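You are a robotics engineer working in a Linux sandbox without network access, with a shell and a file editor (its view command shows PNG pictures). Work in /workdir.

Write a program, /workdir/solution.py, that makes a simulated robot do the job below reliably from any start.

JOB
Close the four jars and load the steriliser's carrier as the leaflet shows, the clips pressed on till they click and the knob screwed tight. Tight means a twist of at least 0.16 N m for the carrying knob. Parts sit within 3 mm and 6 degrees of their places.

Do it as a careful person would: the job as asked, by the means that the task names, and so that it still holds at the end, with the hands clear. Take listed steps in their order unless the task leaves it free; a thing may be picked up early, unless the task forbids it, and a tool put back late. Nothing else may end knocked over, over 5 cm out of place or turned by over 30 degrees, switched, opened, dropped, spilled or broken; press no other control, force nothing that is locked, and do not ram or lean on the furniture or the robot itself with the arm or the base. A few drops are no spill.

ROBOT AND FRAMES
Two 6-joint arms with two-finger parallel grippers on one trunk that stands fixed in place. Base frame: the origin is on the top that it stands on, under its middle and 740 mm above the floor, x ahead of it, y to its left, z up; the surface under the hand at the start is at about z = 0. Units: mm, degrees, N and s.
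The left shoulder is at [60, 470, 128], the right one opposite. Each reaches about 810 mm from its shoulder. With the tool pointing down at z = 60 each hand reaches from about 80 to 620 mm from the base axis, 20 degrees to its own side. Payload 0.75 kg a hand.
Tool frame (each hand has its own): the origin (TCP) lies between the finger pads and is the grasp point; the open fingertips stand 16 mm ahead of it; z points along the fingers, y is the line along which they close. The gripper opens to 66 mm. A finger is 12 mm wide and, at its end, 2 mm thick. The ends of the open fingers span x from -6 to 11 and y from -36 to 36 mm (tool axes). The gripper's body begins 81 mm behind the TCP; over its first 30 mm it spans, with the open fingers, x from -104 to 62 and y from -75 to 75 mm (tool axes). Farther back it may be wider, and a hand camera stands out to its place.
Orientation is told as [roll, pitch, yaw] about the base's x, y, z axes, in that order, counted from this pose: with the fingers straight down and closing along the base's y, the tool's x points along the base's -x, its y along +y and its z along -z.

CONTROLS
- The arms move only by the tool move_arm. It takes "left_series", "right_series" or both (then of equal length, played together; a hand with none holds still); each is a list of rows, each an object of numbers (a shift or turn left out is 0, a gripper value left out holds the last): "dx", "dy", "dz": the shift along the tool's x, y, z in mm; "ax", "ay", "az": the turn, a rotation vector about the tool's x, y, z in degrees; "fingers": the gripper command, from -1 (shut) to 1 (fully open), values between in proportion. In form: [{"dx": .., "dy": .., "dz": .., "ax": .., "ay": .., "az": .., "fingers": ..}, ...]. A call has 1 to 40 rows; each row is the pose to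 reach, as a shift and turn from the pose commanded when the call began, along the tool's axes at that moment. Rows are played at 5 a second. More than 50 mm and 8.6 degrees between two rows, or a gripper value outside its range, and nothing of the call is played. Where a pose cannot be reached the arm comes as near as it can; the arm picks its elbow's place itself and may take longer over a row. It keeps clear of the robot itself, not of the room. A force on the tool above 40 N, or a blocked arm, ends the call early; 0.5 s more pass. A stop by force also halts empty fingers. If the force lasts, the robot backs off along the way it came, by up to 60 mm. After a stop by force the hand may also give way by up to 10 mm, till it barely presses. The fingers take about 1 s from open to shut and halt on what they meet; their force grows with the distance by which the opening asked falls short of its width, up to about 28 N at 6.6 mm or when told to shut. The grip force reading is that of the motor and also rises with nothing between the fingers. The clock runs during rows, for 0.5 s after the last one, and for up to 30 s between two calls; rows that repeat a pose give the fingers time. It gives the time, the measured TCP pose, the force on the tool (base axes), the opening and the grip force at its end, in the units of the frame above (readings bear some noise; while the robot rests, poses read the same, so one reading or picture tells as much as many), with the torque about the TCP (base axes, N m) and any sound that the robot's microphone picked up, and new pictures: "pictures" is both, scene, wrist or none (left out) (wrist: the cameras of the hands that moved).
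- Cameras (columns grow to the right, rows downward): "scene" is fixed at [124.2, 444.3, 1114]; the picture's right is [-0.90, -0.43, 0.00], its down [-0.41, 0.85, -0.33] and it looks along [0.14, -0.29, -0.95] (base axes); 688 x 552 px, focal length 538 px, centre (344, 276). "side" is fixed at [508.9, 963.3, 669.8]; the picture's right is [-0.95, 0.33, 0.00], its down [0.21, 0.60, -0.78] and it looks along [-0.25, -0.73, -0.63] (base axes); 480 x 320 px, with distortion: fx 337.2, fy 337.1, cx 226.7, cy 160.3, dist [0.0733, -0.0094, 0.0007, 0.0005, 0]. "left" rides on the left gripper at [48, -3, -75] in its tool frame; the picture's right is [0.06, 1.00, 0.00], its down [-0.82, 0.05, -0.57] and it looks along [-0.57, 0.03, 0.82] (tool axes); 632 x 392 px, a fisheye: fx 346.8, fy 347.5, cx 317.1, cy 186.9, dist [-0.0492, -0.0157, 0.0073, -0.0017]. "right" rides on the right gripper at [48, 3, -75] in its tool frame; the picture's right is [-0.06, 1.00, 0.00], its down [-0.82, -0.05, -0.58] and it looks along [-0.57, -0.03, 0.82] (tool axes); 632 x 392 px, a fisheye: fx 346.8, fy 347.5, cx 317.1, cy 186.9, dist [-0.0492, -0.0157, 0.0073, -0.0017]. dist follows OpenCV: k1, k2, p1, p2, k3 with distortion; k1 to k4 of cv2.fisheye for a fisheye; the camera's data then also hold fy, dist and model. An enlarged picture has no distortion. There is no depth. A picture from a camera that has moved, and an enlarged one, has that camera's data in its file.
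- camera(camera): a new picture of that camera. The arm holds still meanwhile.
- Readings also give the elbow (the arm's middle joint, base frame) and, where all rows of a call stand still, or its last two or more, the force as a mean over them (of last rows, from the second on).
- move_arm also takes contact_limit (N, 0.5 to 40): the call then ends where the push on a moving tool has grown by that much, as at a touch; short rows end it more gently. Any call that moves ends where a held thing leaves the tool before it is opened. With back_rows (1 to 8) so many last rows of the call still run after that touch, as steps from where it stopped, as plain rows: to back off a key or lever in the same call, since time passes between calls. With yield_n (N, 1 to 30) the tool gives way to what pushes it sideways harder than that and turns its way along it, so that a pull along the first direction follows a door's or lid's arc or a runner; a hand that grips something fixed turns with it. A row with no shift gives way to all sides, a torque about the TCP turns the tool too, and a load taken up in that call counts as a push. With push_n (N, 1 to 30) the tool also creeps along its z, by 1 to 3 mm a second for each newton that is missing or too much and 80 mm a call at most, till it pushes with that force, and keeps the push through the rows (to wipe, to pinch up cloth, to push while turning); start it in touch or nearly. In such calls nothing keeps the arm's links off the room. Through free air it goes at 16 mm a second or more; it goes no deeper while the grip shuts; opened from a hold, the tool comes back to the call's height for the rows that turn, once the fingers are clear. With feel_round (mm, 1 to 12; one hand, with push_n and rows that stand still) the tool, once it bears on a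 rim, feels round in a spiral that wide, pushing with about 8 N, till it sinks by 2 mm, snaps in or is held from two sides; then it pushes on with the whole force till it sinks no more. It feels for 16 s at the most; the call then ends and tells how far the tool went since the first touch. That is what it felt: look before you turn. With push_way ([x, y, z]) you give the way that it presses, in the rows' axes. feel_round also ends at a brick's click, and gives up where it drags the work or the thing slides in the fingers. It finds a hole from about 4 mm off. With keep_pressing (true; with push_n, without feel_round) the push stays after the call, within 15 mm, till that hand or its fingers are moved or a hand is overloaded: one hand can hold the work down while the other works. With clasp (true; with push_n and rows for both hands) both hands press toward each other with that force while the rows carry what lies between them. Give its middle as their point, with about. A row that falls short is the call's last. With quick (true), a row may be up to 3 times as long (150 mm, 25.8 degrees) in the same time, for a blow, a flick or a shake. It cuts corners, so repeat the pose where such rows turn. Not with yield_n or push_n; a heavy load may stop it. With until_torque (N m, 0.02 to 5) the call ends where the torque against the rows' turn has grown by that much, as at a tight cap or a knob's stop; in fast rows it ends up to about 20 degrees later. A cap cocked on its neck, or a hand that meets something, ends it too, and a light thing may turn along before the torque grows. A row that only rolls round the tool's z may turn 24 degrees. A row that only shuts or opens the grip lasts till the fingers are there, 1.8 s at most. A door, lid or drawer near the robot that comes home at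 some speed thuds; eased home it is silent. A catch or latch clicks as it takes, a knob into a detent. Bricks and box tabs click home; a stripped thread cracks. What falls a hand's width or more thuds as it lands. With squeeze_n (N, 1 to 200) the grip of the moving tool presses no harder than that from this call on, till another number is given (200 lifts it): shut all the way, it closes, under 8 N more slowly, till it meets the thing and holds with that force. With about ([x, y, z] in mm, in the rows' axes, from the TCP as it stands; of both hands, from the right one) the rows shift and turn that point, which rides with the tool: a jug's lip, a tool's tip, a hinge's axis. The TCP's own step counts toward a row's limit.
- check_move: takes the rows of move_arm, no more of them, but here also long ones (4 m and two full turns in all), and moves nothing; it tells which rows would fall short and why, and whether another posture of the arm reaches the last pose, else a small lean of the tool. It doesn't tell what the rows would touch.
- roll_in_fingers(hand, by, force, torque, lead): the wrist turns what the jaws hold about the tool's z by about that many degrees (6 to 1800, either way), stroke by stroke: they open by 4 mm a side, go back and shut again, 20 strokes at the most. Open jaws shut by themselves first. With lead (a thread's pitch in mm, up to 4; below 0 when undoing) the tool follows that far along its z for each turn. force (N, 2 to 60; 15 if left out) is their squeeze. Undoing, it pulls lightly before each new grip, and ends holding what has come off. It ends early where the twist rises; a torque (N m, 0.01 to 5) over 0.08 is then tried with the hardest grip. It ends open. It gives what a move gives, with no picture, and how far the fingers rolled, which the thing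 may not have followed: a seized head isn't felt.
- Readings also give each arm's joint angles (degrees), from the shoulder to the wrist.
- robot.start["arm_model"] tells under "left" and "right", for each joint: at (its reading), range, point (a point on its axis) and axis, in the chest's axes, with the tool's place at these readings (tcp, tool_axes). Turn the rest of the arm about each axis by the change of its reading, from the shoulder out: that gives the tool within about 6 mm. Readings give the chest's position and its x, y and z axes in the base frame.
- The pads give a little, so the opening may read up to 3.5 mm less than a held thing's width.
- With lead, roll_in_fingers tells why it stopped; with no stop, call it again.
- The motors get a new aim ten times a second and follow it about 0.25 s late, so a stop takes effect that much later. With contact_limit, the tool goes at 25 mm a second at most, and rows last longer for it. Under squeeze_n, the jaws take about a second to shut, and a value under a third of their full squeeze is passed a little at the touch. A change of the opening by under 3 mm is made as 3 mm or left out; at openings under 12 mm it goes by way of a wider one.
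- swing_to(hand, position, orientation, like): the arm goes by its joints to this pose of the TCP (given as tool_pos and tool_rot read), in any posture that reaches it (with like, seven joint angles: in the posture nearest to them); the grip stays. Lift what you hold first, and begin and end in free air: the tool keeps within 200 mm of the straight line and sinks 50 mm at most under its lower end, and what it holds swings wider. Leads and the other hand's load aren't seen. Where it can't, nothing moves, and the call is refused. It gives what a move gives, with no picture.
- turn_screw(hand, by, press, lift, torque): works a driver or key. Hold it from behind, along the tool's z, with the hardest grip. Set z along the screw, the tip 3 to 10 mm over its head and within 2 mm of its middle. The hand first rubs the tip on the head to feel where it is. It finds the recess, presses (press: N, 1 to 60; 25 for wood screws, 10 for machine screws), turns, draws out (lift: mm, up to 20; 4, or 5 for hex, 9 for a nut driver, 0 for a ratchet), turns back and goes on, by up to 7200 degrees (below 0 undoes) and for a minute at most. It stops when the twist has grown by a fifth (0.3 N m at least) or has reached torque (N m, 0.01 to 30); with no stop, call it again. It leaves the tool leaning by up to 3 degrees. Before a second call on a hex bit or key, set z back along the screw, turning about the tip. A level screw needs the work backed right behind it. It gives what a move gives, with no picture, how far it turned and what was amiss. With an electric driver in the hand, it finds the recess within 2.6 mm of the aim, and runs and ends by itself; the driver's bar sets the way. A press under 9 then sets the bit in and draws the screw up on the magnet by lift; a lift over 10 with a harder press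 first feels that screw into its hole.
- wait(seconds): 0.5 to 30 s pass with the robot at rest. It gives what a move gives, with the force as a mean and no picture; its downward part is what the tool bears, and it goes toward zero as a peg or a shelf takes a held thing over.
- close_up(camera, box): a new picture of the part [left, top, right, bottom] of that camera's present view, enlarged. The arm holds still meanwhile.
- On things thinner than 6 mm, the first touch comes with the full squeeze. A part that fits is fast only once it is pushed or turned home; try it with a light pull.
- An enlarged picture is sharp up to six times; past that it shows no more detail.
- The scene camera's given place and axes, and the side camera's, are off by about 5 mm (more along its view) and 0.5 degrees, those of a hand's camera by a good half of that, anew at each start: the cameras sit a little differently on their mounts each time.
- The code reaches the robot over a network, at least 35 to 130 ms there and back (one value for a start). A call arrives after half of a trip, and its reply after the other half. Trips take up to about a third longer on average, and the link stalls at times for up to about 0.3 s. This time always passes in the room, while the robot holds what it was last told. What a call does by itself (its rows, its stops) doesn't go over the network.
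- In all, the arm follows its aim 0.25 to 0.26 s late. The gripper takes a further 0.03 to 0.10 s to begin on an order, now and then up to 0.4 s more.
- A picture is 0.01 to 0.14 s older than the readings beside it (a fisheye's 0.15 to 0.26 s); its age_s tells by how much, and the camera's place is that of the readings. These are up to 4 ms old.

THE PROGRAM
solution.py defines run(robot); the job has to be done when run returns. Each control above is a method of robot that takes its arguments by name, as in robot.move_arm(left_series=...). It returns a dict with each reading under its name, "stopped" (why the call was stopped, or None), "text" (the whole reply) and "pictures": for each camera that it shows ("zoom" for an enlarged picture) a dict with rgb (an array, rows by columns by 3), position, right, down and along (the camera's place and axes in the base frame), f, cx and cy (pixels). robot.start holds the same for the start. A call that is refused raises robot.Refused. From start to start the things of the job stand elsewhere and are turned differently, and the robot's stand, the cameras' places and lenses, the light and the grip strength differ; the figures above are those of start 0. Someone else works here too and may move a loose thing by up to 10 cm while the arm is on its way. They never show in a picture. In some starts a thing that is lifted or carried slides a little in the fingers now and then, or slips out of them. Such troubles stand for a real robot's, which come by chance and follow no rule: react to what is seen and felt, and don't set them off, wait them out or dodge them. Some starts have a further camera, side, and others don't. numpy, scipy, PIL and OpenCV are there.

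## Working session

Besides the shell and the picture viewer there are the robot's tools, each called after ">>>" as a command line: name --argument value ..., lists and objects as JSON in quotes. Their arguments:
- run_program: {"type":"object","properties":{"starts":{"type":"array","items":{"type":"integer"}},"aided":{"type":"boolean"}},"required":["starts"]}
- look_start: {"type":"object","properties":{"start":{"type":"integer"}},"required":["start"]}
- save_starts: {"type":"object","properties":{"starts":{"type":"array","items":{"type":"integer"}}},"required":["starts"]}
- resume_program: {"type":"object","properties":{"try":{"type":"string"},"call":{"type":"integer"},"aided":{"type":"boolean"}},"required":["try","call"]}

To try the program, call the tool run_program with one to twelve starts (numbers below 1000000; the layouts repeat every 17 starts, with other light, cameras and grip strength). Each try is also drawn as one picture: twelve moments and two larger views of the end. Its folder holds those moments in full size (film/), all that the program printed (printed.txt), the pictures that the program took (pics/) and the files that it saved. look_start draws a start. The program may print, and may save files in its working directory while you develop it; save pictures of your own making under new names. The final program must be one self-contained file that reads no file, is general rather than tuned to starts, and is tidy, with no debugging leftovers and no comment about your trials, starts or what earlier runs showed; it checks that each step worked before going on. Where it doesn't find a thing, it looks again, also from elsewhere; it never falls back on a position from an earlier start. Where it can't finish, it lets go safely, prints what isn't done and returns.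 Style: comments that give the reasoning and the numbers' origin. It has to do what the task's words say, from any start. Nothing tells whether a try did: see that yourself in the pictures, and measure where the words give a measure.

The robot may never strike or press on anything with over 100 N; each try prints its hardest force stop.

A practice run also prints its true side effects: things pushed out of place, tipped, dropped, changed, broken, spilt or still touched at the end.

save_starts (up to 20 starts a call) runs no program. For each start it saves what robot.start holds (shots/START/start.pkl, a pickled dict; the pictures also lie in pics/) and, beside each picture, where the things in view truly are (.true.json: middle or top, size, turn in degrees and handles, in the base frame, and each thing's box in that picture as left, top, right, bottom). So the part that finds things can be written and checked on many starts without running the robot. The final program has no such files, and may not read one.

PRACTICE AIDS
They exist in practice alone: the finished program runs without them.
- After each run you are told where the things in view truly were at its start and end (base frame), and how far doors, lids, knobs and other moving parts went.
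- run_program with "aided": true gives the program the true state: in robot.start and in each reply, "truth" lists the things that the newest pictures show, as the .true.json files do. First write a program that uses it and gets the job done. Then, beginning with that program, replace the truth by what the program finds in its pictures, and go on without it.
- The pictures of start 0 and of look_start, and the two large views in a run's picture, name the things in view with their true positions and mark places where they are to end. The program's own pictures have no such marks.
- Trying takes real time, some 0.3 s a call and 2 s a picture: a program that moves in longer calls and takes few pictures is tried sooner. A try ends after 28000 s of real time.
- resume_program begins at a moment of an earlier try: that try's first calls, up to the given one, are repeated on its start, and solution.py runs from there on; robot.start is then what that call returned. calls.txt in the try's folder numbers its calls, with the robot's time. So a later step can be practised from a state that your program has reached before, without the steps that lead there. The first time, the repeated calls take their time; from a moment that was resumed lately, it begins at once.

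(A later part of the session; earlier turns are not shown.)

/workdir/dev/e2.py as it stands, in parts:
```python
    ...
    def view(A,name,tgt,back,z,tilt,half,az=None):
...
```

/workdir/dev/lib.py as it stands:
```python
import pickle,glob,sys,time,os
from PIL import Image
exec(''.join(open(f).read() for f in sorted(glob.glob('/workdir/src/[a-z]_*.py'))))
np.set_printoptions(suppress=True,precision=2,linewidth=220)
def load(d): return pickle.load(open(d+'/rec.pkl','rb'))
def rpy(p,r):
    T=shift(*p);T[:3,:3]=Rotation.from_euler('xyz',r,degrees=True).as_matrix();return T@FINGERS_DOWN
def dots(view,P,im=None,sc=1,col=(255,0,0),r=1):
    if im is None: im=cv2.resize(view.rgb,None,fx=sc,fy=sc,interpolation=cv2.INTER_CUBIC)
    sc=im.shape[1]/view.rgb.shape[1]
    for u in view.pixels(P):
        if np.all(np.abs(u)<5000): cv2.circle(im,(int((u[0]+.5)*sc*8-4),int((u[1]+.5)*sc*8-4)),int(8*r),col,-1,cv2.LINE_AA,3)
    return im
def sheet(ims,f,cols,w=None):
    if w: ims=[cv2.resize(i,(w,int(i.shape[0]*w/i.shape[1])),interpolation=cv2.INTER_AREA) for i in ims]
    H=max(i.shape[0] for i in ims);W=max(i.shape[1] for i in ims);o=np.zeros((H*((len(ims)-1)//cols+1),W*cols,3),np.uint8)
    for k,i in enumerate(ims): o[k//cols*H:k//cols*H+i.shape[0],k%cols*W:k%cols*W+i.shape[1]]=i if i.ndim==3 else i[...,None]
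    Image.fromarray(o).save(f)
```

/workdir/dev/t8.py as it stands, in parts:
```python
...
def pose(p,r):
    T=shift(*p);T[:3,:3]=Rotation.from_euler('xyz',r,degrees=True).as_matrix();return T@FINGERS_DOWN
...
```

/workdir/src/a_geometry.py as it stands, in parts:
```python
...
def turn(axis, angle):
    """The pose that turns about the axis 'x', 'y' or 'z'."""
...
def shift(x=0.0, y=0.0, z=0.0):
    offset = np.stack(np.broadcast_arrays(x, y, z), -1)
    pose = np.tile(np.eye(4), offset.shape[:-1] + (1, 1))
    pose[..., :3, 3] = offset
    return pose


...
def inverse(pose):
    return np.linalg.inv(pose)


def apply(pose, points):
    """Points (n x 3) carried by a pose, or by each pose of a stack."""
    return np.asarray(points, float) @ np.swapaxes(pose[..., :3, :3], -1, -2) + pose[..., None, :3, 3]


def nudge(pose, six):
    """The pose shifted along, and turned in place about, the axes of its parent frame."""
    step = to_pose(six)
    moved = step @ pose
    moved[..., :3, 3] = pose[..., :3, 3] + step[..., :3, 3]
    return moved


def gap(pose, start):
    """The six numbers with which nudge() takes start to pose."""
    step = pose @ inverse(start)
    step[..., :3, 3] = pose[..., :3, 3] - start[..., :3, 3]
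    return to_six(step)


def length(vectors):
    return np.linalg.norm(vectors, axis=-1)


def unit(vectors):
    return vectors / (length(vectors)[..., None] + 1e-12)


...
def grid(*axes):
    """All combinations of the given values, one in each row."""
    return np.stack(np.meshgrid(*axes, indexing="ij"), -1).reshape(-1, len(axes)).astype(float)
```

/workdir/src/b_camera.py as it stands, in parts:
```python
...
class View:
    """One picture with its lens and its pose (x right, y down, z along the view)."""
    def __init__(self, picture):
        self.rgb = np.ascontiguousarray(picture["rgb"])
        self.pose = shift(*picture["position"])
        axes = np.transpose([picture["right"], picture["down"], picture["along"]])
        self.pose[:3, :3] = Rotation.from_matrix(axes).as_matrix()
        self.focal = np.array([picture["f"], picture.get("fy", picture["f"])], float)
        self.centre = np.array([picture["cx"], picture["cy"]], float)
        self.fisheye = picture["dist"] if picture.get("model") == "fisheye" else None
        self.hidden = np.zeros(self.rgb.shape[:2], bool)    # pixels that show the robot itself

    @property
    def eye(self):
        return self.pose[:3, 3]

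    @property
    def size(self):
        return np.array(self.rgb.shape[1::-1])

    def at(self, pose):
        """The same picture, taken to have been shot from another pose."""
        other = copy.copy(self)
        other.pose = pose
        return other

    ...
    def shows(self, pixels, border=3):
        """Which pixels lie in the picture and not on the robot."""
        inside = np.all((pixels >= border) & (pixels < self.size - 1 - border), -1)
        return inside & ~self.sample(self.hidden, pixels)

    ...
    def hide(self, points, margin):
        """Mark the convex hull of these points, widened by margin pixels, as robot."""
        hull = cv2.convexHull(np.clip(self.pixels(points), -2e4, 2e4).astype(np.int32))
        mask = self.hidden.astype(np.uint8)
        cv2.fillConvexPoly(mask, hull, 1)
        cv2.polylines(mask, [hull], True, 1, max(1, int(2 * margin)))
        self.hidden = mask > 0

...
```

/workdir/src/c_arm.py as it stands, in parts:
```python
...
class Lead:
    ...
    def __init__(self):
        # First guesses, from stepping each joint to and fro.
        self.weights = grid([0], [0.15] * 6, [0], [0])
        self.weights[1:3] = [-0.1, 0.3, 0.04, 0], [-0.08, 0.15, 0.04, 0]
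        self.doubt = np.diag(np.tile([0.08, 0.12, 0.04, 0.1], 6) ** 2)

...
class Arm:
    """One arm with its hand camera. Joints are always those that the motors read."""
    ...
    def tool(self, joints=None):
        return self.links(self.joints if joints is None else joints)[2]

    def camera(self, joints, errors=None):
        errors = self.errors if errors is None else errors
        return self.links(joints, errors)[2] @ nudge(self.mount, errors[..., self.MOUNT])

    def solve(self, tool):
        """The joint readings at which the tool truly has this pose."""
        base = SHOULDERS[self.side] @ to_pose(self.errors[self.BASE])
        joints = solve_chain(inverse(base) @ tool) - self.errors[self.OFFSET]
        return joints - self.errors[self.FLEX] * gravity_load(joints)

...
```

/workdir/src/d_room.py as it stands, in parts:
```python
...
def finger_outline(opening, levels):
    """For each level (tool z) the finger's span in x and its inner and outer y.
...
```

View /tmp/st18.png

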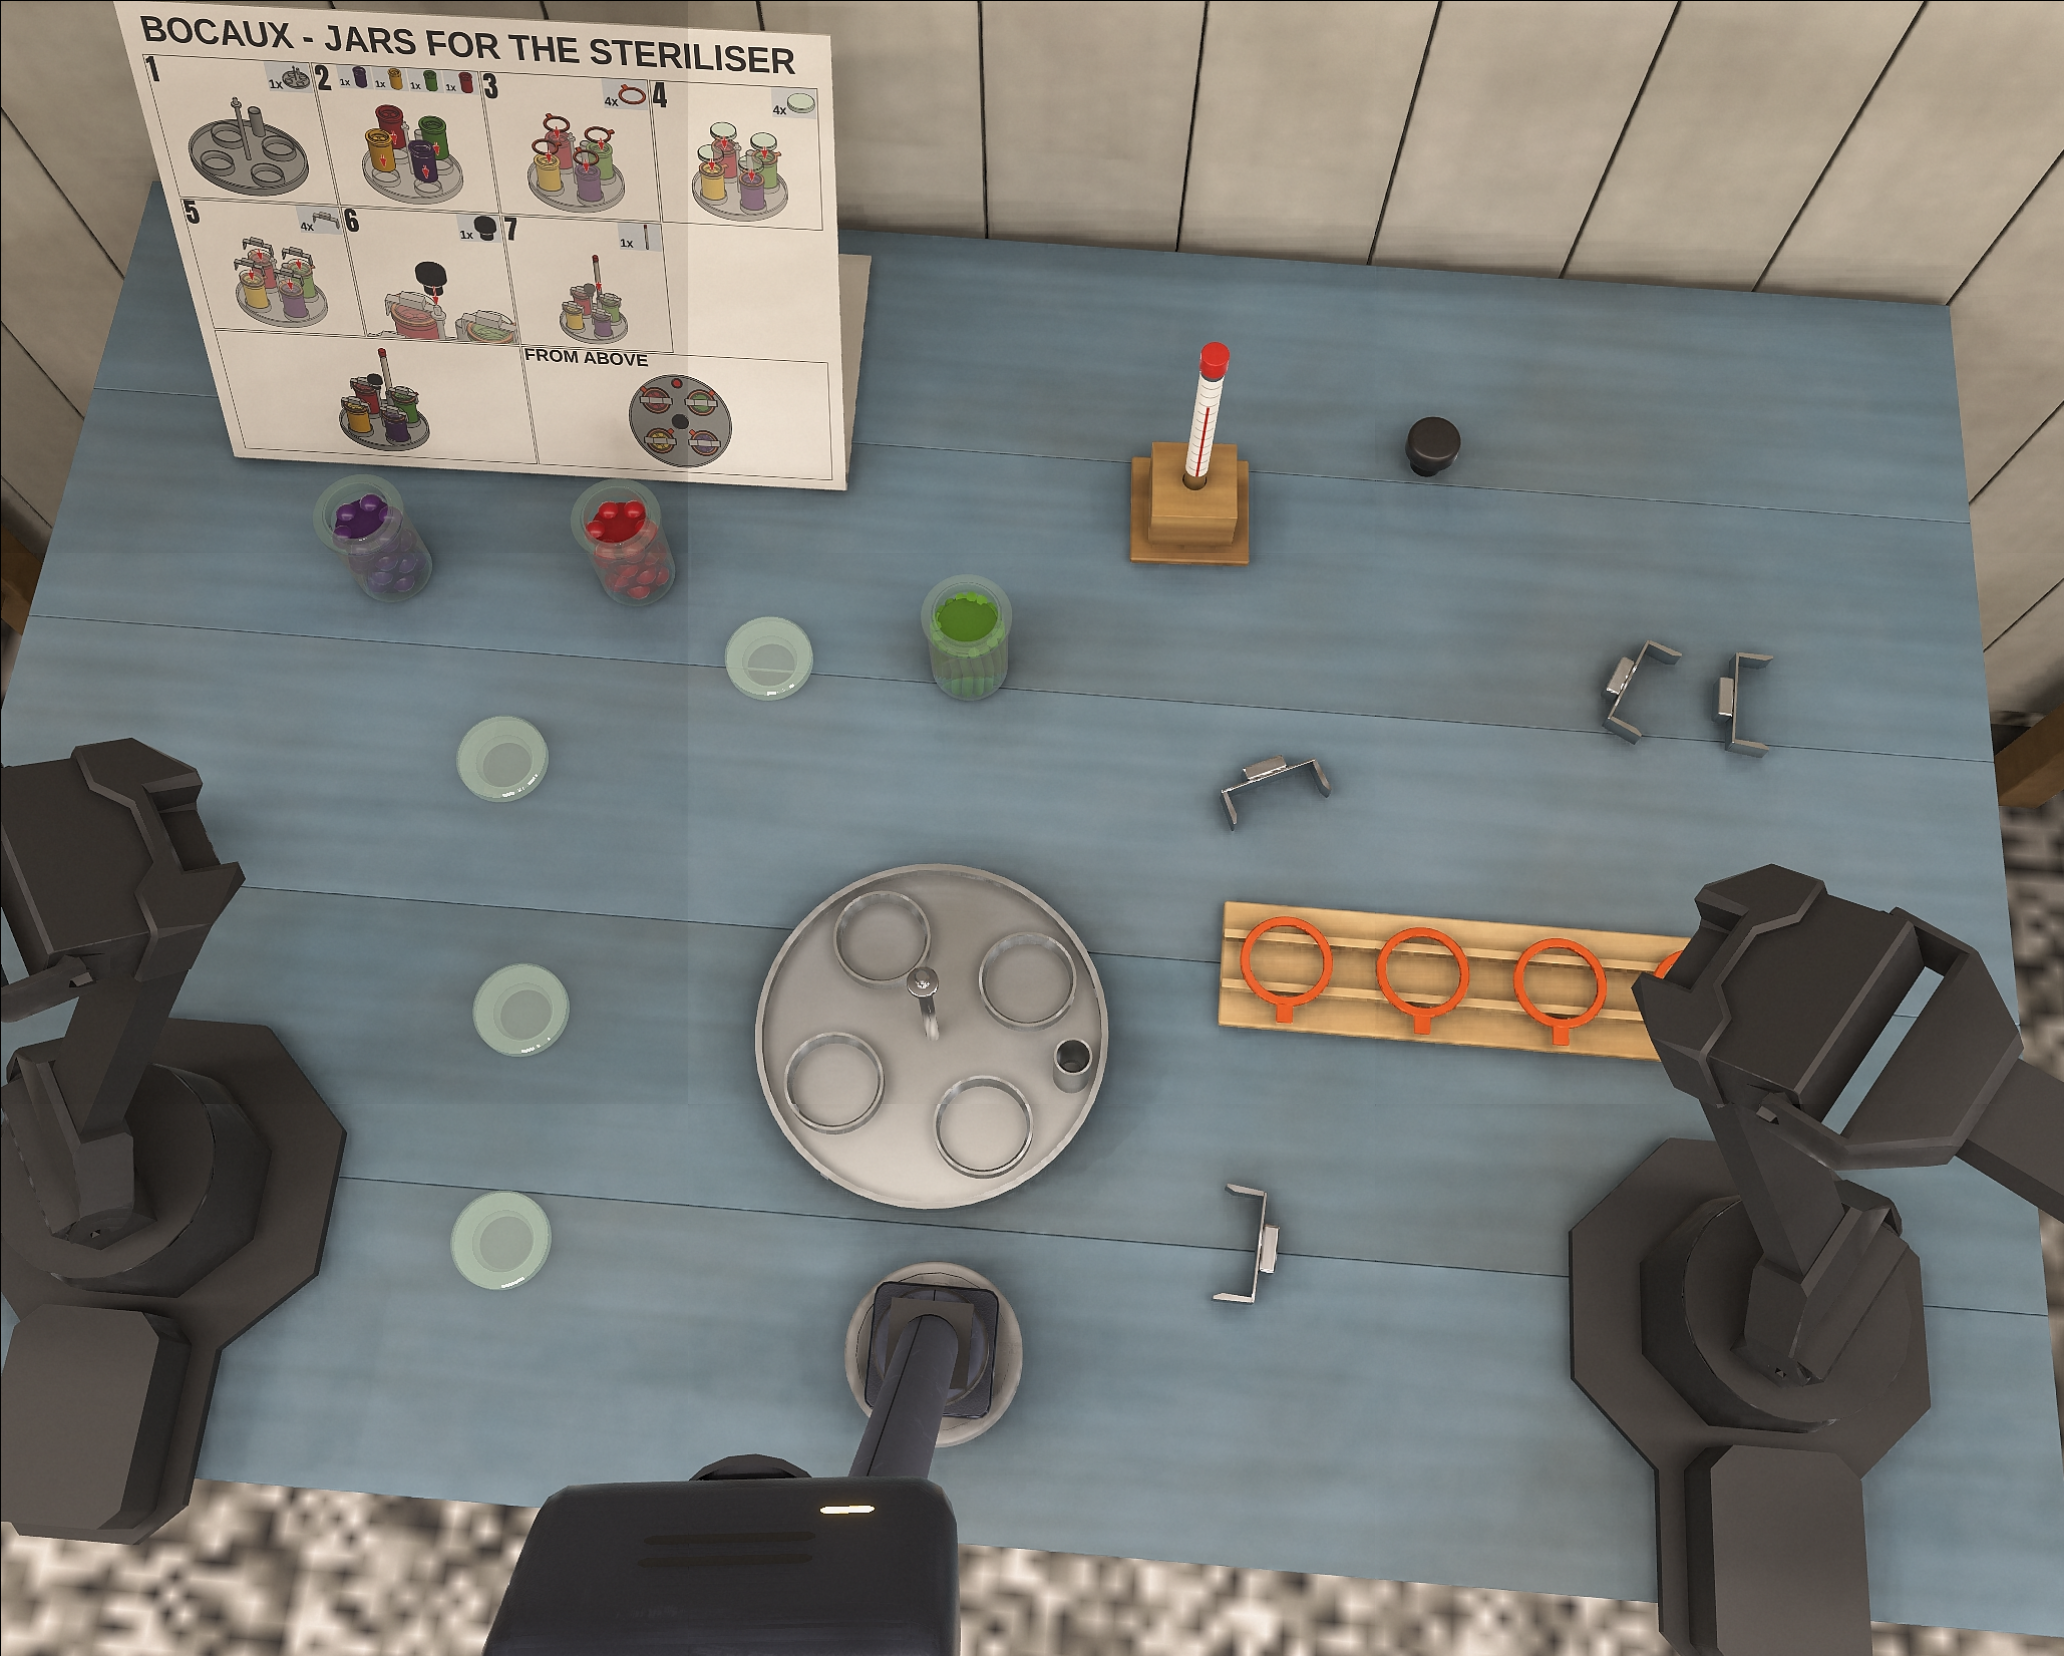

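View /tmp/cal.png

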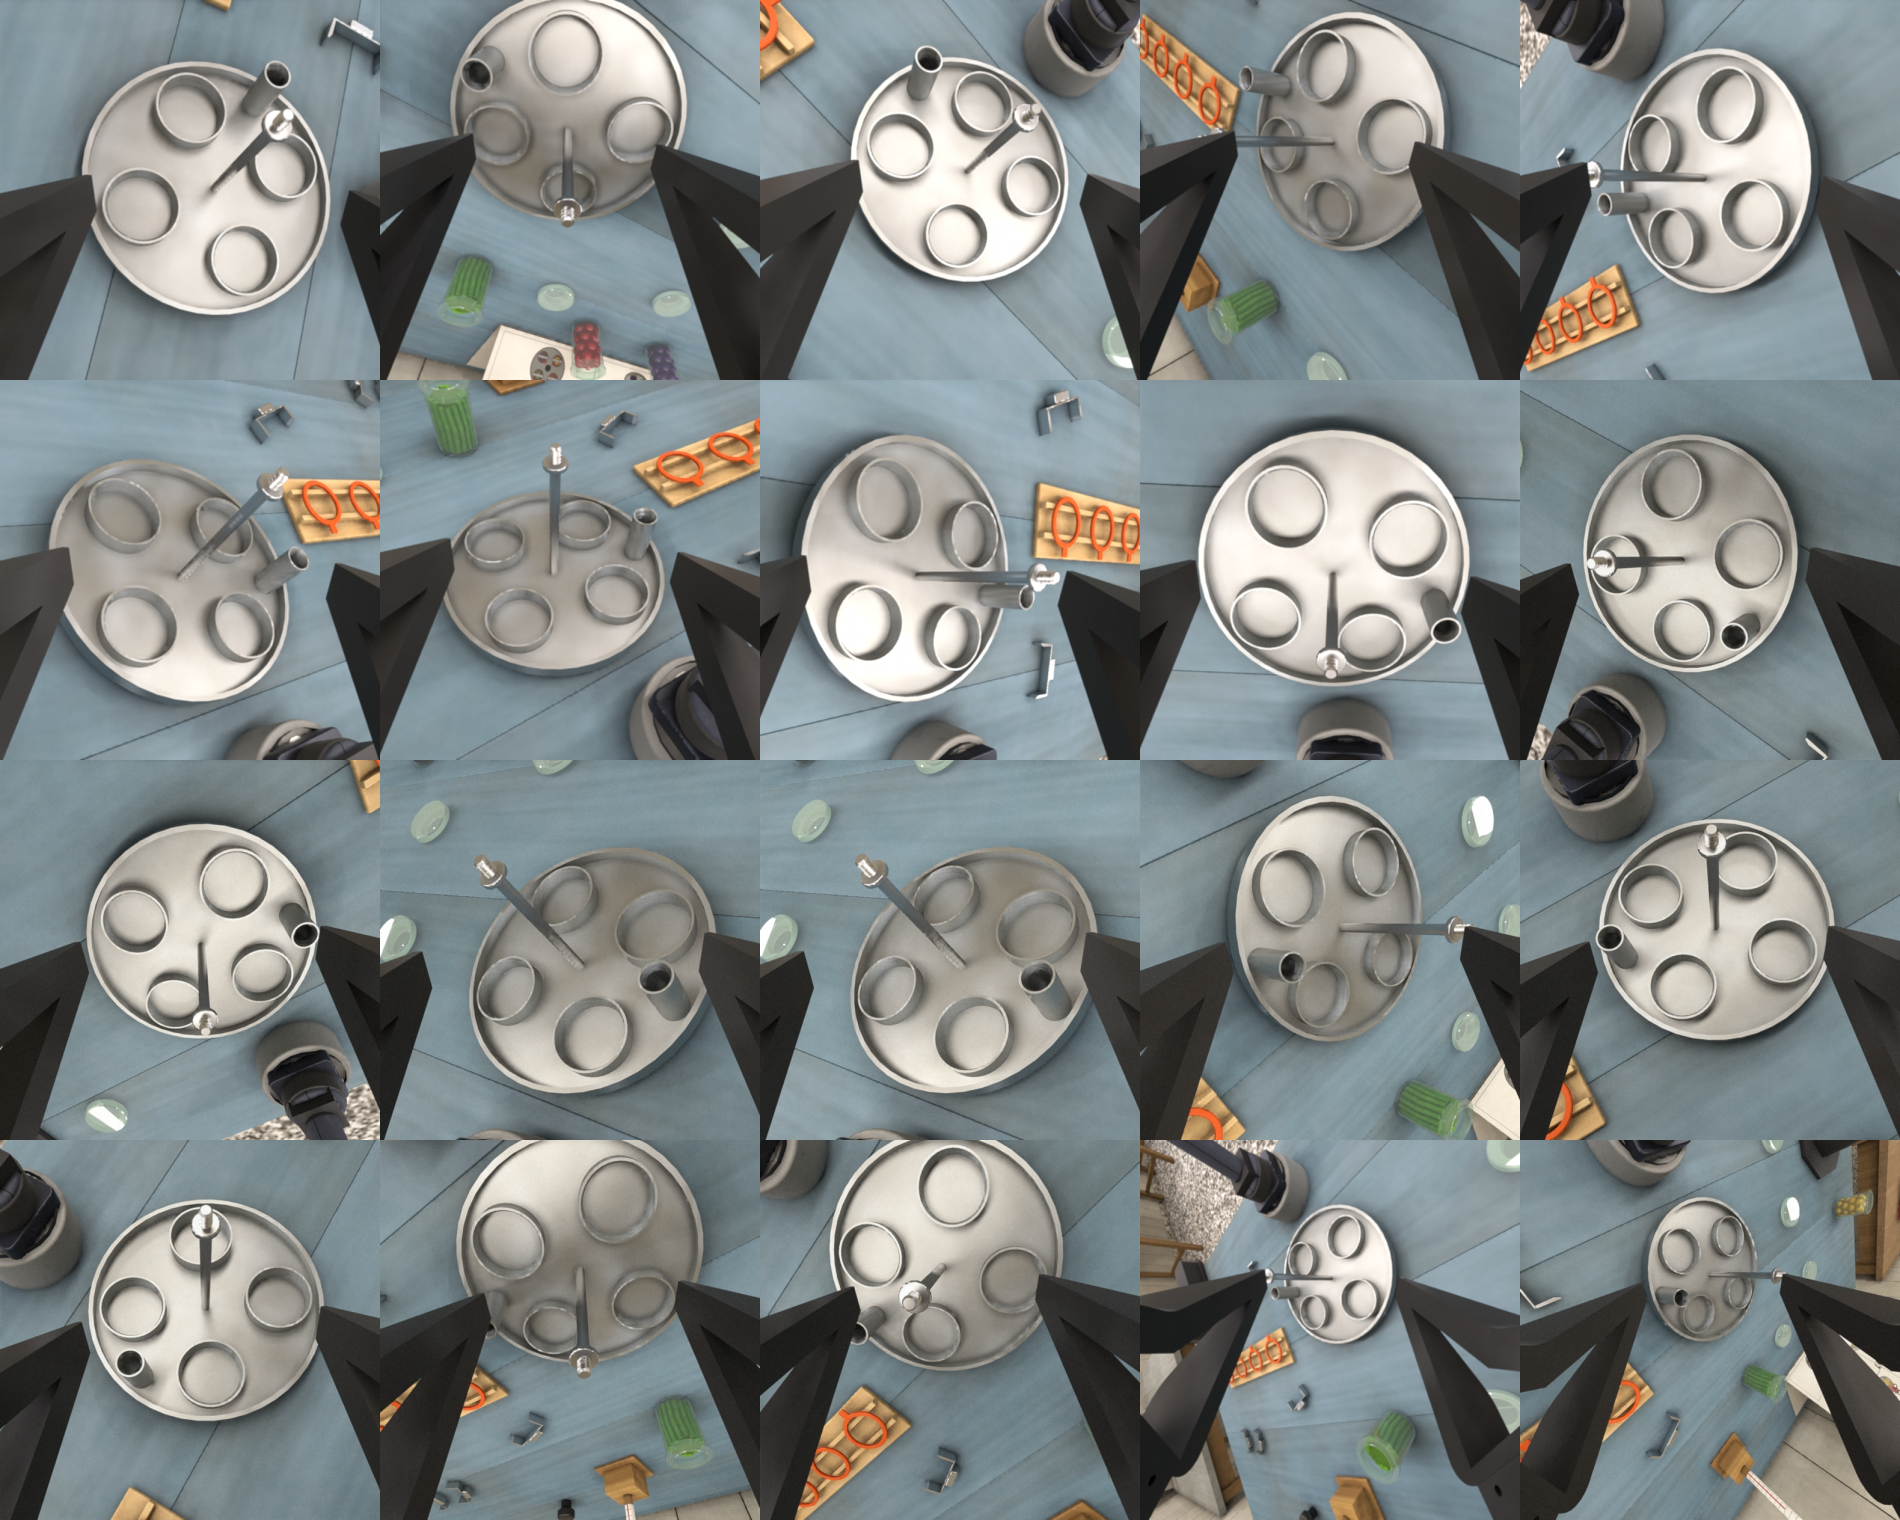

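```bash
cd /workdir; cat > src/e_edges.py <<'E'
# ---------------------------------------------------------------------------------------------
# Finding a shape's pose by its edges
# ---------------------------------------------------------------------------------------------
# A shape is a table of samples along its edges. A row holds the point, the edge's direction, the
# normals of the two faces that meet there, and how much the sample counts when none, one or both
# of these faces look at the camera.
POINT, ALONG, FACE_A, FACE_B, COUNTS = (slice(i, i + 3) for i in range(0, 15, 3))
SHARP, SOFT, OUTLINE, HOLLOW, GLASS, UNSEEN = (
    (0, 1, 1), (0, 1, 0.4), (0, 1, 0), (0, 0, 0.5), (0.4, 1, 0.7), (0, 0, 0))


def edge(start, end, face_a, face_b, counts, step=2.5):
    start, end = np.array(start, float), np.array(end, float)
    parts = max(1, round(length(end - start) / step))
    return np.array([[*(start + (end - start) * (i + 0.5) / parts), *unit(end - start), *face_a, *face_b, *counts]
                     for i in range(parts)])


def moved(pose, edges):
    """The samples carried by a pose, or a copy of them for each pose of a stack."""
    vectors = edges[:, :12].reshape(-1, 3) @ np.swapaxes(pose[..., :3, :3], -1, -2)
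    vectors[..., ::4, :] += pose[..., None, :3, 3]
    vectors = vectors.reshape(-1, 12)
    return np.hstack([vectors, np.tile(edges[:, COUNTS], (len(vectors) // len(edges), 1))])


def lathe(*profile, step=2.5):
    """A round body; its profile of (radius, height, counts) runs up the outside and down the inside."""
    corners = np.array([[radius, 0, height] for radius, height, _ in profile], float)
    faces = unit(np.cross([0, 1, 0], np.diff(corners, axis=0)))
    edges = []
    for corner, (_, _, counts), below, above in zip(corners[1:], profile[1:], faces, faces[1:]):
        if any(counts):
            angles = np.linspace(0, 360, max(16, round(2 * np.pi * corner[0] / step)), endpoint=False)
            edges.append(moved(turn("z", angles), np.array([[*corner, 0, 1, 0, *below, *above, *counts]])))
    # A smooth side has an edge only where it turns away from the camera.
    for start, end, face, (_, _, counts) in zip(corners, corners[1:], faces, profile[1:]):
        if face[0] > 0.7 and length(end - start) > 3 and any(counts):
            halves = apply(turn("z", [-5, 5]), [face])[:, 0]
            edges.append(moved(turn("z", np.arange(0, 360, 10)), edge(start, end, *halves, OUTLINE, step)))
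    return np.vstack(edges)


def prism(corners, low, high, counts=SHARP, step=2.5):
    """A polygon, given anticlockwise, drawn out from one height to another."""
    corners = np.array(corners, float)
    ahead = np.roll(corners, -1, 0)
    faces = unit(np.cross(np.pad(ahead - corners, [(0, 0), (0, 1)]), [0, 0, 1]))
    edges = []
    for a, b, face, before in zip(corners, ahead, faces, np.roll(faces, 1, 0)):
        edges += [edge([*a, z], [*b, z], face, [0, 0, up], counts, step) for z, up in ((low, -1), (high, 1))]
        bend = np.cross(before, face)[2]
        edges.append(edge([*a, low], [*a, high], before, face,
                          counts if bend > 0.5 else OUTLINE if bend > 0 else HOLLOW if bend < -0.5 else UNSEEN, step))
    return np.vstack(edges)


def cuboid(left, right, front, back, low, high, counts=SHARP, step=2.5):
    return prism([(left, front), (right, front), (right, back), (left, back)], low, high, counts, step)


def unobstructed(points, eye, pillars):
    """Which points the eye sees past these upright cylinders (x, y, radius, top)."""
    free = np.ones(len(points), bool)
    sight = eye - points
    for x, y, radius, top in pillars:
        offset = [x, y] - points[:, :2]
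        below_top = np.clip((top - points[:, 2]) / np.maximum(sight[:, 2], 1e-6), 0, 1)
        nearest = np.clip(np.sum(offset * sight[:, :2], 1) / (length(sight[:, :2]) ** 2 + 1e-6), 0, below_top)
        free &= (below_top == 0) | (length(offset - nearest[:, None] * sight[:, :2]) > radius)
    return free


class Shape:
    """The edges of a thing. With a tone, a measure of its colour, only rises of that tone count."""

    def __init__(self, *edges, tone=None):
        self.edges = np.vstack(edges)
        self.tone = tone

    def outline(self, view, pose, pillars=()):
        """The samples that face the camera, how much each counts, and which of them nothing hides."""
        sight = apply(inverse(pose), [view.eye]) - self.edges[:, POINT]
        facing = sum(np.sum(sight * self.edges[:, face], 1) > 0 for face in (FACE_A, FACE_B))
        counts = np.choose(facing, self.edges[:, COUNTS].T)
        edges, counts = self.edges[counts > 0], counts[counts > 0]
        points = apply(pose, edges[:, POINT])
        return edges, counts, view.shows(view.pixels(points)) & unobstructed(points, view.eye, pillars)

    def image(self, view):
        return view.layer(self.tone, lambda: cv2.GaussianBlur(
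            view.colours if self.tone is None else self.tone(view.colours).astype(np.float32), (0, 0), 0.6))


def project(view, poses, edges):
    """Each sample's pixel, and the direction in the picture that leads out across its edge."""
    pixels, ahead, outward = (view.pixels(apply(poses, edges[:, POINT] + 0.1 * way))
                              for way in (0, edges[:, ALONG], edges[:, FACE_A] + edges[:, FACE_B]))
    across = unit(ahead - pixels)[..., ::-1] * [1, -1]
    return pixels, across * np.copysign(1, np.sum(across * (outward - pixels), -1))[..., None]


def nearest_edges(image, pixels, across, width):
    """How far across each sample the likeliest edge lies (pixels), and how steep it is."""
    steps = np.arange(-round(5 * width) - 3, round(5 * width) + 4) / 2
    profile = 0
    for aside in (-1.5, 0, 1.5):
        places = (pixels + aside * across[:, ::-1] * [1, -1])[:, None] + steps[:, None] * across[:, None]
        profile = profile + cv2.remap(image, places.astype(np.float32), None, cv2.INTER_CUBIC,
                                      borderMode=cv2.BORDER_REPLICATE) / 3
    slope = profile[:, :-2] - profile[:, 2:]
    slope = length(slope) if image.ndim == 3 else np.maximum(slope, 0)
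    before, here, after = slope[:, :-2], slope[:, 1:-1], slope[:, 2:]
    peaks = np.sqrt(here) * ((here > before) & (here >= after)) * np.exp(-0.5 * (steps[2:-2] / width) ** 2)
    best = np.arange(len(pixels)), peaks.argmax(1)
    between_steps = 0.25 * (before - after)[best] / np.minimum((before + after - 2 * here)[best], -1e-6)
    return steps[2:-2][best[1]] + np.clip(between_steps, -0.25, 0.25), here[best] * (peaks[best] > 0)


class Fit:
    """The pose, close to a first guess, at which a shape's edges lie on those in the views.

    doubt holds the guess's six standard deviations, or, in columns, the ways in which it may be
    wrong. score is the share of the samples in sight that lie on an edge; seen is the share of all
    samples that are in sight; weight is the inverse covariance that the pictures alone give.
    """

    FAINT, CLEAR = 1.2, 6.0     # steepness (grey levels per pixel) of picture noise and of a sure edge
    SCATTER = 0.1               # pixels; what is left of the errors when all samples are averaged

    def __init__(self, shape, views, guess, doubt, start=None, widths=(3, 2, 1.4, 1, 1), pillars=()):
        modes = np.diag(doubt) if np.ndim(doubt) == 1 else doubt
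        self.pose = guess if start is None else start
        amounts = np.linalg.lstsq(modes, gap(self.pose, guess), rcond=None)[0]
        for width in widths:
            slopes, misses, steep, counts, total = map(np.concatenate, zip(
                *(self.compare(shape, view, width, pillars) for view in views)))
            sure = np.clip((steep - self.FAINT) / (self.CLEAR - self.FAINT), 0, 1) ** 0.5
            step = np.zeros(len(amounts))
            for _ in range(4):
                left = misses - slopes @ modes @ step
                weights = counts * sure / (1 + (2 * left / width) ** 2) / (total.mean() * (width * self.SCATTER) ** 2)
                self.weight = slopes.T * weights @ slopes
                step = np.linalg.solve(modes.T @ self.weight @ modes + np.eye(len(step)),
                                       modes.T @ (slopes.T @ (weights * misses)) - amounts)
            amounts += step
            self.pose = nudge(guess, modes @ amounts)
        self.score = np.sum(counts * sure * np.exp(-0.5 * (left / widths[-1]) ** 2)) / max(counts.sum(), 1e-6)
        self.seen = counts.sum() / total.sum()
        self.stray = length(amounts)    # standard deviations between the guess and the result

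    def compare(self, shape, view, width, pillars):
        edges, counts, free = shape.outline(view, self.pose, pillars)
        pixels, across = project(view, self.pose, edges)
        nudged = view.pixels(apply(nudge(self.pose, 0.01 * np.eye(6)), edges[:, POINT]))
        slopes = np.sum((nudged - pixels) * across, -1).T / 0.01
        misses, steep = nearest_edges(shape.image(view), np.clip(pixels, -9, 9999), across, width)
        return slopes, misses, steep, counts * free, [counts.sum()]


def edge_field(image, hidden, blur):
    """At each pixel, the edges nearby as a vector; colour edges have no sign, so their angle is doubled."""
    image = cv2.GaussianBlur(image, (0, 0), max(0.5, blur / 3))
    right, down = (cv2.Sobel(image, cv2.CV_32F, *order, scale=max(1, blur / 2) / 8) for order in ((1, 0), (0, 1)))
    if image.ndim == 3:
        field = np.dstack([np.sum(right * right - down * down, -1), np.sum(2 * right * down, -1)])
        field /= length(field)[..., None] + (0.6 * Fit.CLEAR) ** 2
    else:
        field = -np.dstack([right, down])
        field /= length(field)[..., None] + Fit.CLEAR
    return cv2.GaussianBlur(field * ~hidden[..., None], (0, 0), blur)


def scan(shape, view, guesses, shifts, step, keep=3, pillars=()):
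    """Try each guess at each shift, which lie step mm apart, and give the best few poses."""
    scale = view.focal[0] / length(guesses[0][:3, 3] - view.eye)
    blur = round(max(1.0, 0.55 * step * scale), 1)
    image = shape.image(view)
    field = view.layer((shape.tone, blur), lambda: edge_field(image, view.hidden, blur))
    scores = []
    for guess in guesses:
        edges, counts, _ = shape.outline(view, guess)
        few = np.random.default_rng(0).permutation(len(edges))[:220]
        points = apply(guess, edges[few, POINT])
        counts = counts[few] * unobstructed(points, view.eye, pillars) / counts[few].sum()
        right, down = project(view, guess, edges[few])[1].T
        expected = [right * right - down * down, 2 * right * down] if image.ndim == 3 else [right, down]
        places = view.pixels(points + shifts[:, None]).astype(np.float32)
        found = cv2.remap(field, places, None, cv2.INTER_LINEAR)
        scores.append(found.reshape(len(shifts), -1) @ (np.transpose(expected) * counts[:, None]).ravel())
    poses = (shift(*shifts.T) @ np.array(guesses)[:, None]).reshape(-1, 4, 4)
    order = np.argsort(-np.ravel(scores))[:400]
    marks = apply(poses[order], shape.edges[::len(shape.edges) // 12, POINT])
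    best = []
    for i in range(len(order)):
        if len(best) < keep and all(length(marks[i] - marks[j]).max() > 2.1 * step for j in best):
            best.append(i)
    return poses[order[best]], 1.3 * blur


E
python3 - <<'E'
import re
s=open('/workdir/src/b_camera.py').read()
s=s.replace("""        self.hidden = np.zeros(self.rgb.shape[:2], bool)    # pixels that show the robot itself
""","""        self.hidden = np.zeros(self.rgb.shape[:2], bool)    # pixels that show the robot itself
        self.layers = {}

    def layer(self, name, make):
        \"\"\"An image worked out from the picture, made only once.\"\"\"
        if name not in self.layers:
            self.layers[name] = make()
        return self.layers[name]

    @property
    def colours(self):
        return self.layer("colours", lambda: self.rgb.astype(np.float32))
""")
open('/workdir/src/b_camera.py','w').write(s)
s=open('/workdir/src/c_arm.py').read()
s=s.replace("""        self.weights[1:3] = [-0.1, 0.3, 0.04, 0], [-0.08, 0.15, 0.04, 0]
""","""        self.weights[1:3] = [-0.1, 0.3, 0.04, 0], [-0.09, 0.15, 0.04, 0]
        self.weights[3:5, 0] = -0.45, -0.25
""")
open('/workdir/src/c_arm.py','w').write(s)
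E
cat > dev/v2.py <<'E'
exec(open('dev/lib.py').read())
G=dict(Ro=107,Ri=103,H=16,rc=66,ro=29,ri=26.7,h=18,tc=88,to=10.5,ti=8.7,th=56,pr=4,wr=10,w0=129,w1=133,fl=4,sr=4,st=147)
def carrier(G):
    g=type('g',(),G)
    rim=lathe((0,0,UNSEEN),(g.Ro,0,(0,.3,0)),(g.Ro,g.H,SHARP),(g.Ri,g.H,SHARP),(g.Ri,g.fl,UNSEEN),step=6)
    ring=lathe((g.ro,g.fl,UNSEEN),(g.ro,g.h,SHARP),(g.ri,g.h,SHARP),(g.ri,g.fl,HOLLOW),(0,g.fl,UNSEEN),step=4)
    tube=lathe((g.to,20,UNSEEN),(g.to,g.th,SHARP),(g.ti,g.th,SHARP),(g.ti,g.fl,UNSEEN))
    post=lathe((g.pr,40,UNSEEN),(g.pr,115,OUTLINE),(g.pr,116,UNSEEN),step=5)
    wash=lathe((0,g.w0,UNSEEN),(g.wr,g.w0,OUTLINE),(g.wr,g.w1,SOFT),(g.sr,g.w1,UNSEEN),(g.sr,g.st,SOFT),(0,g.st,UNSEEN))
    return Shape(rim,moved(turn('z',[45,135,225,315])@shift(g.rc),ring),moved(shift(0,g.tc),tube),post,wash)
class FakeRobot:
    def __init__(s,d):
        s.start,s.calls,s.S=load(d)
        for k,p in s.start['pictures'].items(): p['rgb']=np.array(Image.open(f'{d}/pics/000_{k}.png').convert('RGB'))
def handview(a,pic,q,w):
    v=View(pic).at(a.camera(q));T=a.tool(q)
    lv=np.array([16,-20,-58]);l,r,i,o=finger_outline(w,lv)
    for s in(1,-1): v.hide(apply(T,np.vstack([grid([l[k],r[k]],[s*i[k],s*o[k]],[lv[k]]) for k in range(3)])),v.focal[0]*3/90)
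    return v
def show(sh,v,pose,pillars=(),sc=1):
    e,c,f=sh.outline(v,pose,pillars);return dots(v,apply(pose,e[f,:3]),sc=sc)
if __name__=='__main__':
    sh=carrier(G);print(len(sh.edges));out=[]
    for s in (18,19,20,22,23,24,25,29,32,33):
        R=FakeRobot(f'runs/013_start{s}');arms={k:Arm(R,k) for k in('left','right')};T=R.S['truth'][0];C=shift(*T['centre'][:2],0)@turn('z',T['yaw']);ims=[];sc=[]
        t0=time.time()
        for c in R.S['cal']:
            v=handview(arms[c['side']],c['pic'],c['q'],66)
            eye=shift(*v.eye)
            # coarse: shifts across the view, a few rolls
            sh_=grid(np.arange(-48,49,6),np.arange(-48,49,6),[0])@v.pose[:3,:3].T
            gs=[nudge(C,[0,0,0,0,0,a]) for a in(-5,0,5)]
            P,w=scan(sh,v,gs,sh_,6,keep=1)
            p=Fit(sh,[v],C,[30,30,30,4,4,4],P[0],widths=(w,w,w*.7,w*.7,w*.5,3,2)).pose
            P,w=scan(sh,v,[p],grid(np.arange(-4,4.1,1),np.arange(-4,4.1,1),[-6,-3,0,3,6])@v.pose[:3,:3].T,1,keep=3)
            f=max((Fit(sh,[v],C,[30,30,30,4,4,4],p,widths=(3,2,2,1.5,1.5,1,1)) for p in P),key=lambda f:f.score)
            sc.append(f.score);ims.append(show(sh,v,f.pose));out.append((s,c['side'],c['q'],v,f))
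        print(s,np.array(sc),time.time()-t0)
        if s==18: sheet(ims[:8],'/tmp/a.png',4,500)
    for o in out: o[3].layers={}
    pickle.dump([(s,side,q,v.__dict__,f.__dict__) for s,side,q,v,f in out],open('/tmp/calfits.pkl','wb'))
E
python3 dev/v2.py
```

```text
2998
18 [0.67 0.65 0.65 0.67 0.66 0.65 0.66 0.51 0.69 0.74 0.75 0.64 0.65 0.74 0.63 0.63 0.65 0.62] 5.978363752365112
19 [0.75 0.72 0.64 0.5  0.7  0.69 0.68 0.7  0.66 0.71 0.7  0.71 0.73 0.73 0.69 0.73 0.71 0.75] 5.5456883907318115
20 [0.65 0.7  0.69 0.59 0.65 0.64 0.49 0.64 0.67 0.69 0.69 0.73 0.66 0.74 0.72 0.7  0.63 0.62] 6.20435357093811
22 [0.56 0.73 0.52 0.49 0.73 0.59 0.53 0.52 0.47 0.66 0.71 0.7  0.7  0.71 0.61 0.63 0.58 0.77] 6.438793897628784
23 [0.75 0.75 0.75 0.76 0.74 0.73 0.73 0.74 0.57 0.58 0.73 0.69 0.73 0.73 0.6  0.74 0.73 0.7 ] 6.123651504516602
24 [0.58 0.73 0.59 0.74 0.72 0.72 0.64 0.7  0.54 0.68 0.74 0.58 0.65 0.71 0.75 0.75 0.64 0.76] 6.297664642333984
25 [0.52 0.72 0.55 0.6  0.71 0.7  0.72 0.72 0.6  0.74 0.72 0.74 0.66 0.75 0.77 0.79 0.77 0.76] 6.4886744022369385
29 [0.71 0.7  0.65 0.73 0.68 0.69 0.69 0.68 0.72 0.75 0.76 0.66 0.77 0.74 0.65 0.6  0.63 0.69] 5.99405837059021
32 [0.57 0.59 0.66 0.7  0.55 0.5  0.53 0.51 0.67 0.76 0.75 0.71 0.63 0.72 0.77 0.77 0.75 0.72] 6.007915735244751
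33 [0.73 0.74 0.75 0.71 0.69 0.56 0.55 0.59 0.73 0.66 0.66 0.68 0.7  0.66 0.71 0.71 0.65 0.66] 6.02950382232666
```

```bash
cd /workdir; cat > dev/dims.py <<'E'
def asview(d):
    v=View.__new__(View);v.__dict__.update(d);v.layers={};return v
def refine_dims(make,G,items,keys,doubt,its=5,prior=1.0,widths=(1.5,1,1)):
    """items: list of [views,pose,(guess)]; joint fit of dims with a pose each"""
    for it in range(its):
        sh=make(G);Hs=np.eye(len(keys))/prior**2;bs=np.zeros(len(keys));sc=[]
        alt=[make({**G,k:G[k]+1e-3}) for k in keys]
        dP=np.stack([(a.edges[:,:3]-sh.edges[:,:3])/1e-3 if a.edges.shape==sh.edges.shape else 0*sh.edges[:,:3] for a in alt])
        sh.edges=np.hstack([sh.edges,np.arange(len(sh.edges))[:,None]])
        for item in items:
            vs,pose=item[:2];guess=item[2] if len(item)>2 else pose
            f=Fit(sh,vs,guess,doubt,pose,widths=widths);item[1]=f.pose;sc.append(f.score)
            H=0;b=0
            for v in vs:
                e,c,fr=sh.outline(v,f.pose);px,ac=project(v,f.pose,e);sl,ms,st,cn,_=f.compare(sh,v,widths[-1],())
                idx=e[:,-1].astype(int);J=np.stack([((v.pixels(apply(f.pose,e[:,:3]+.01*d[idx]))-px)*ac).sum(1)/.01 for d in dP],1)
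                J=np.hstack([sl*np.array(doubt),J]);W=cn*np.clip((st-1.2)/4.8,0,1)**.5/(1+(ms/widths[-1])**2)/c.sum()/.01
                H=H+J.T*W@J;b=b+J.T@(W*ms)
                v.layers={}
            K=H[6:,:6]@np.linalg.inv(H[:6,:6]+np.eye(6));Hs+=H[6:,6:]-K@H[:6,6:];bs+=b[6:]-K@b[:6]
        d=np.linalg.solve(Hs,bs)*1.3;G.update({k:G[k]+x for k,x in zip(keys,d)})
        print({k:round(float(v),2) for k,v in G.items()},round(np.mean(sc),3))
    return G
E
cat > dev/v3.py <<'E'
__name__='x'
exec(open('dev/v2.py').read());exec(open('dev/dims.py').read())
D=pickle.load(open('/tmp/calfits.pkl','rb'))
items=[[[asview(v)],f['pose']] for s,side,q,v,f in D[::3]]
G=refine_dims(carrier,G,items,[k for k in G if k!='Ro'],[30,30,30,4,4,4],its=7,widths=(2,1.5,1.5))
G=refine_dims(carrier,G,items,[k for k in G if k!='Ro'],[30,30,30,4,4,4],its=3)
sheet([show(carrier(G),it[0][0],it[1],sc=1.5) for it in items[1:40:10]],'/tmp/a.png',2)
E
python3 dev/v3.py
```

```text
{'Ro': 107.0, 'Ri': 102.88, 'H': 15.84, 'rc': 66.04, 'ro': 28.96, 'ri': 26.82, 'h': 17.88, 'tc': 88.02, 'to': 10.51, 'ti': 8.94, 'th': 55.76, 'pr': 3.93, 'wr': 9.9, 'w0': 129.06, 'w1': 132.96, 'fl': 4.0, 'sr': 3.96, 'st': 146.97} 0.759
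{'Ro': 107.0, 'Ri': 102.88, 'H': 15.73, 'rc': 66.11, 'ro': 28.95, 'ri': 26.96, 'h': 17.8, 'tc': 88.08, 'to': 10.53, 'ti': 9.13, 'th': 55.63, 'pr': 3.93, 'wr': 9.81, 'w0': 128.98, 'w1': 132.91, 'fl': 3.85, 'sr': 3.92, 'st': 146.94} 0.764
{'Ro': 107.0, 'Ri': 102.87, 'H': 15.7, 'rc': 66.2, 'ro': 28.94, 'ri': 27.12, 'h': 17.79, 'tc': 88.15, 'to': 10.57, 'ti': 9.33, 'th': 55.59, 'pr': 3.94, 'wr': 9.72, 'w0': 128.9, 'w1': 132.93, 'fl': 3.62, 'sr': 3.89, 'st': 146.89} 0.767
{'Ro': 107.0, 'Ri': 102.87, 'H': 15.71, 'rc': 66.25, 'ro': 28.95, 'ri': 27.3, 'h': 17.88, 'tc': 88.21, 'to': 10.62, 'ti': 9.49, 'th': 55.6, 'pr': 3.94, 'wr': 9.63, 'w0': 128.79, 'w1': 132.97, 'fl': 3.35, 'sr': 3.86, 'st': 146.86} 0.77
{'Ro': 107.0, 'Ri': 102.87, 'H': 15.7, 'rc': 66.3, 'ro': 28.96, 'ri': 27.47, 'h': 18.0, 'tc': 88.27, 'to': 10.71, 'ti': 9.57, 'th': 55.61, 'pr': 3.94, 'wr': 9.53, 'w0': 128.64, 'w1': 132.98, 'fl': 3.07, 'sr': 3.84, 'st': 146.82} 0.774
{'Ro': 107.0, 'Ri': 102.87, 'H': 15.67, 'rc': 66.31, 'ro': 28.97, 'ri': 27.63, 'h': 18.14, 'tc': 88.29, 'to': 10.81, 'ti': 9.62, 'th': 55.65, 'pr': 3.94, 'wr': 9.43, 'w0': 128.48, 'w1': 133.02, 'fl': 2.79, 'sr': 3.83, 'st': 146.78} 0.776
{'Ro': 107.0, 'Ri': 102.87, 'H': 15.63, 'rc': 66.31, 'ro': 28.97, 'ri': 27.77, 'h': 18.27, 'tc': 88.25, 'to': 10.92, 'ti': 9.65, 'th': 55.67, 'pr': 3.94, 'wr': 9.36, 'w0': 128.38, 'w1': 133.02, 'fl': 2.51, 'sr': 3.83, 'st': 146.72} 0.782
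{'Ro': 107.0, 'Ri': 102.86, 'H': 15.68, 'rc': 66.31, 'ro': 29.0, 'ri': 27.8, 'h': 18.34, 'tc': 88.18, 'to': 11.09, 'ti': 9.65, 'th': 55.74, 'pr': 3.94, 'wr': 9.32, 'w0': 128.35, 'w1': 133.05, 'fl': 2.54, 'sr': 3.84, 'st': 146.71} 0.696
{'Ro': 107.0, 'Ri': 102.86, 'H': 15.71, 'rc': 66.32, 'ro': 29.03, 'ri': 27.83, 'h': 18.4, 'tc': 88.14, 'to': 11.16, 'ti': 9.64, 'th': 55.75, 'pr': 3.94, 'wr': 9.27, 'w0': 128.34, 'w1': 133.09, 'fl': 2.54, 'sr': 3.86, 'st': 146.73} 0.702
{'Ro': 107.0, 'Ri': 102.86, 'H': 15.74, 'rc': 66.32, 'ro': 29.05, 'ri': 27.86, 'h': 18.48, 'tc': 88.13, 'to': 11.17, 'ti': 9.65, 'th': 55.77, 'pr': 3.94, 'wr': 9.23, 'w0': 128.34, 'w1': 133.12, 'fl': 2.56, 'sr': 3.87, 'st': 146.76} 0.705
```

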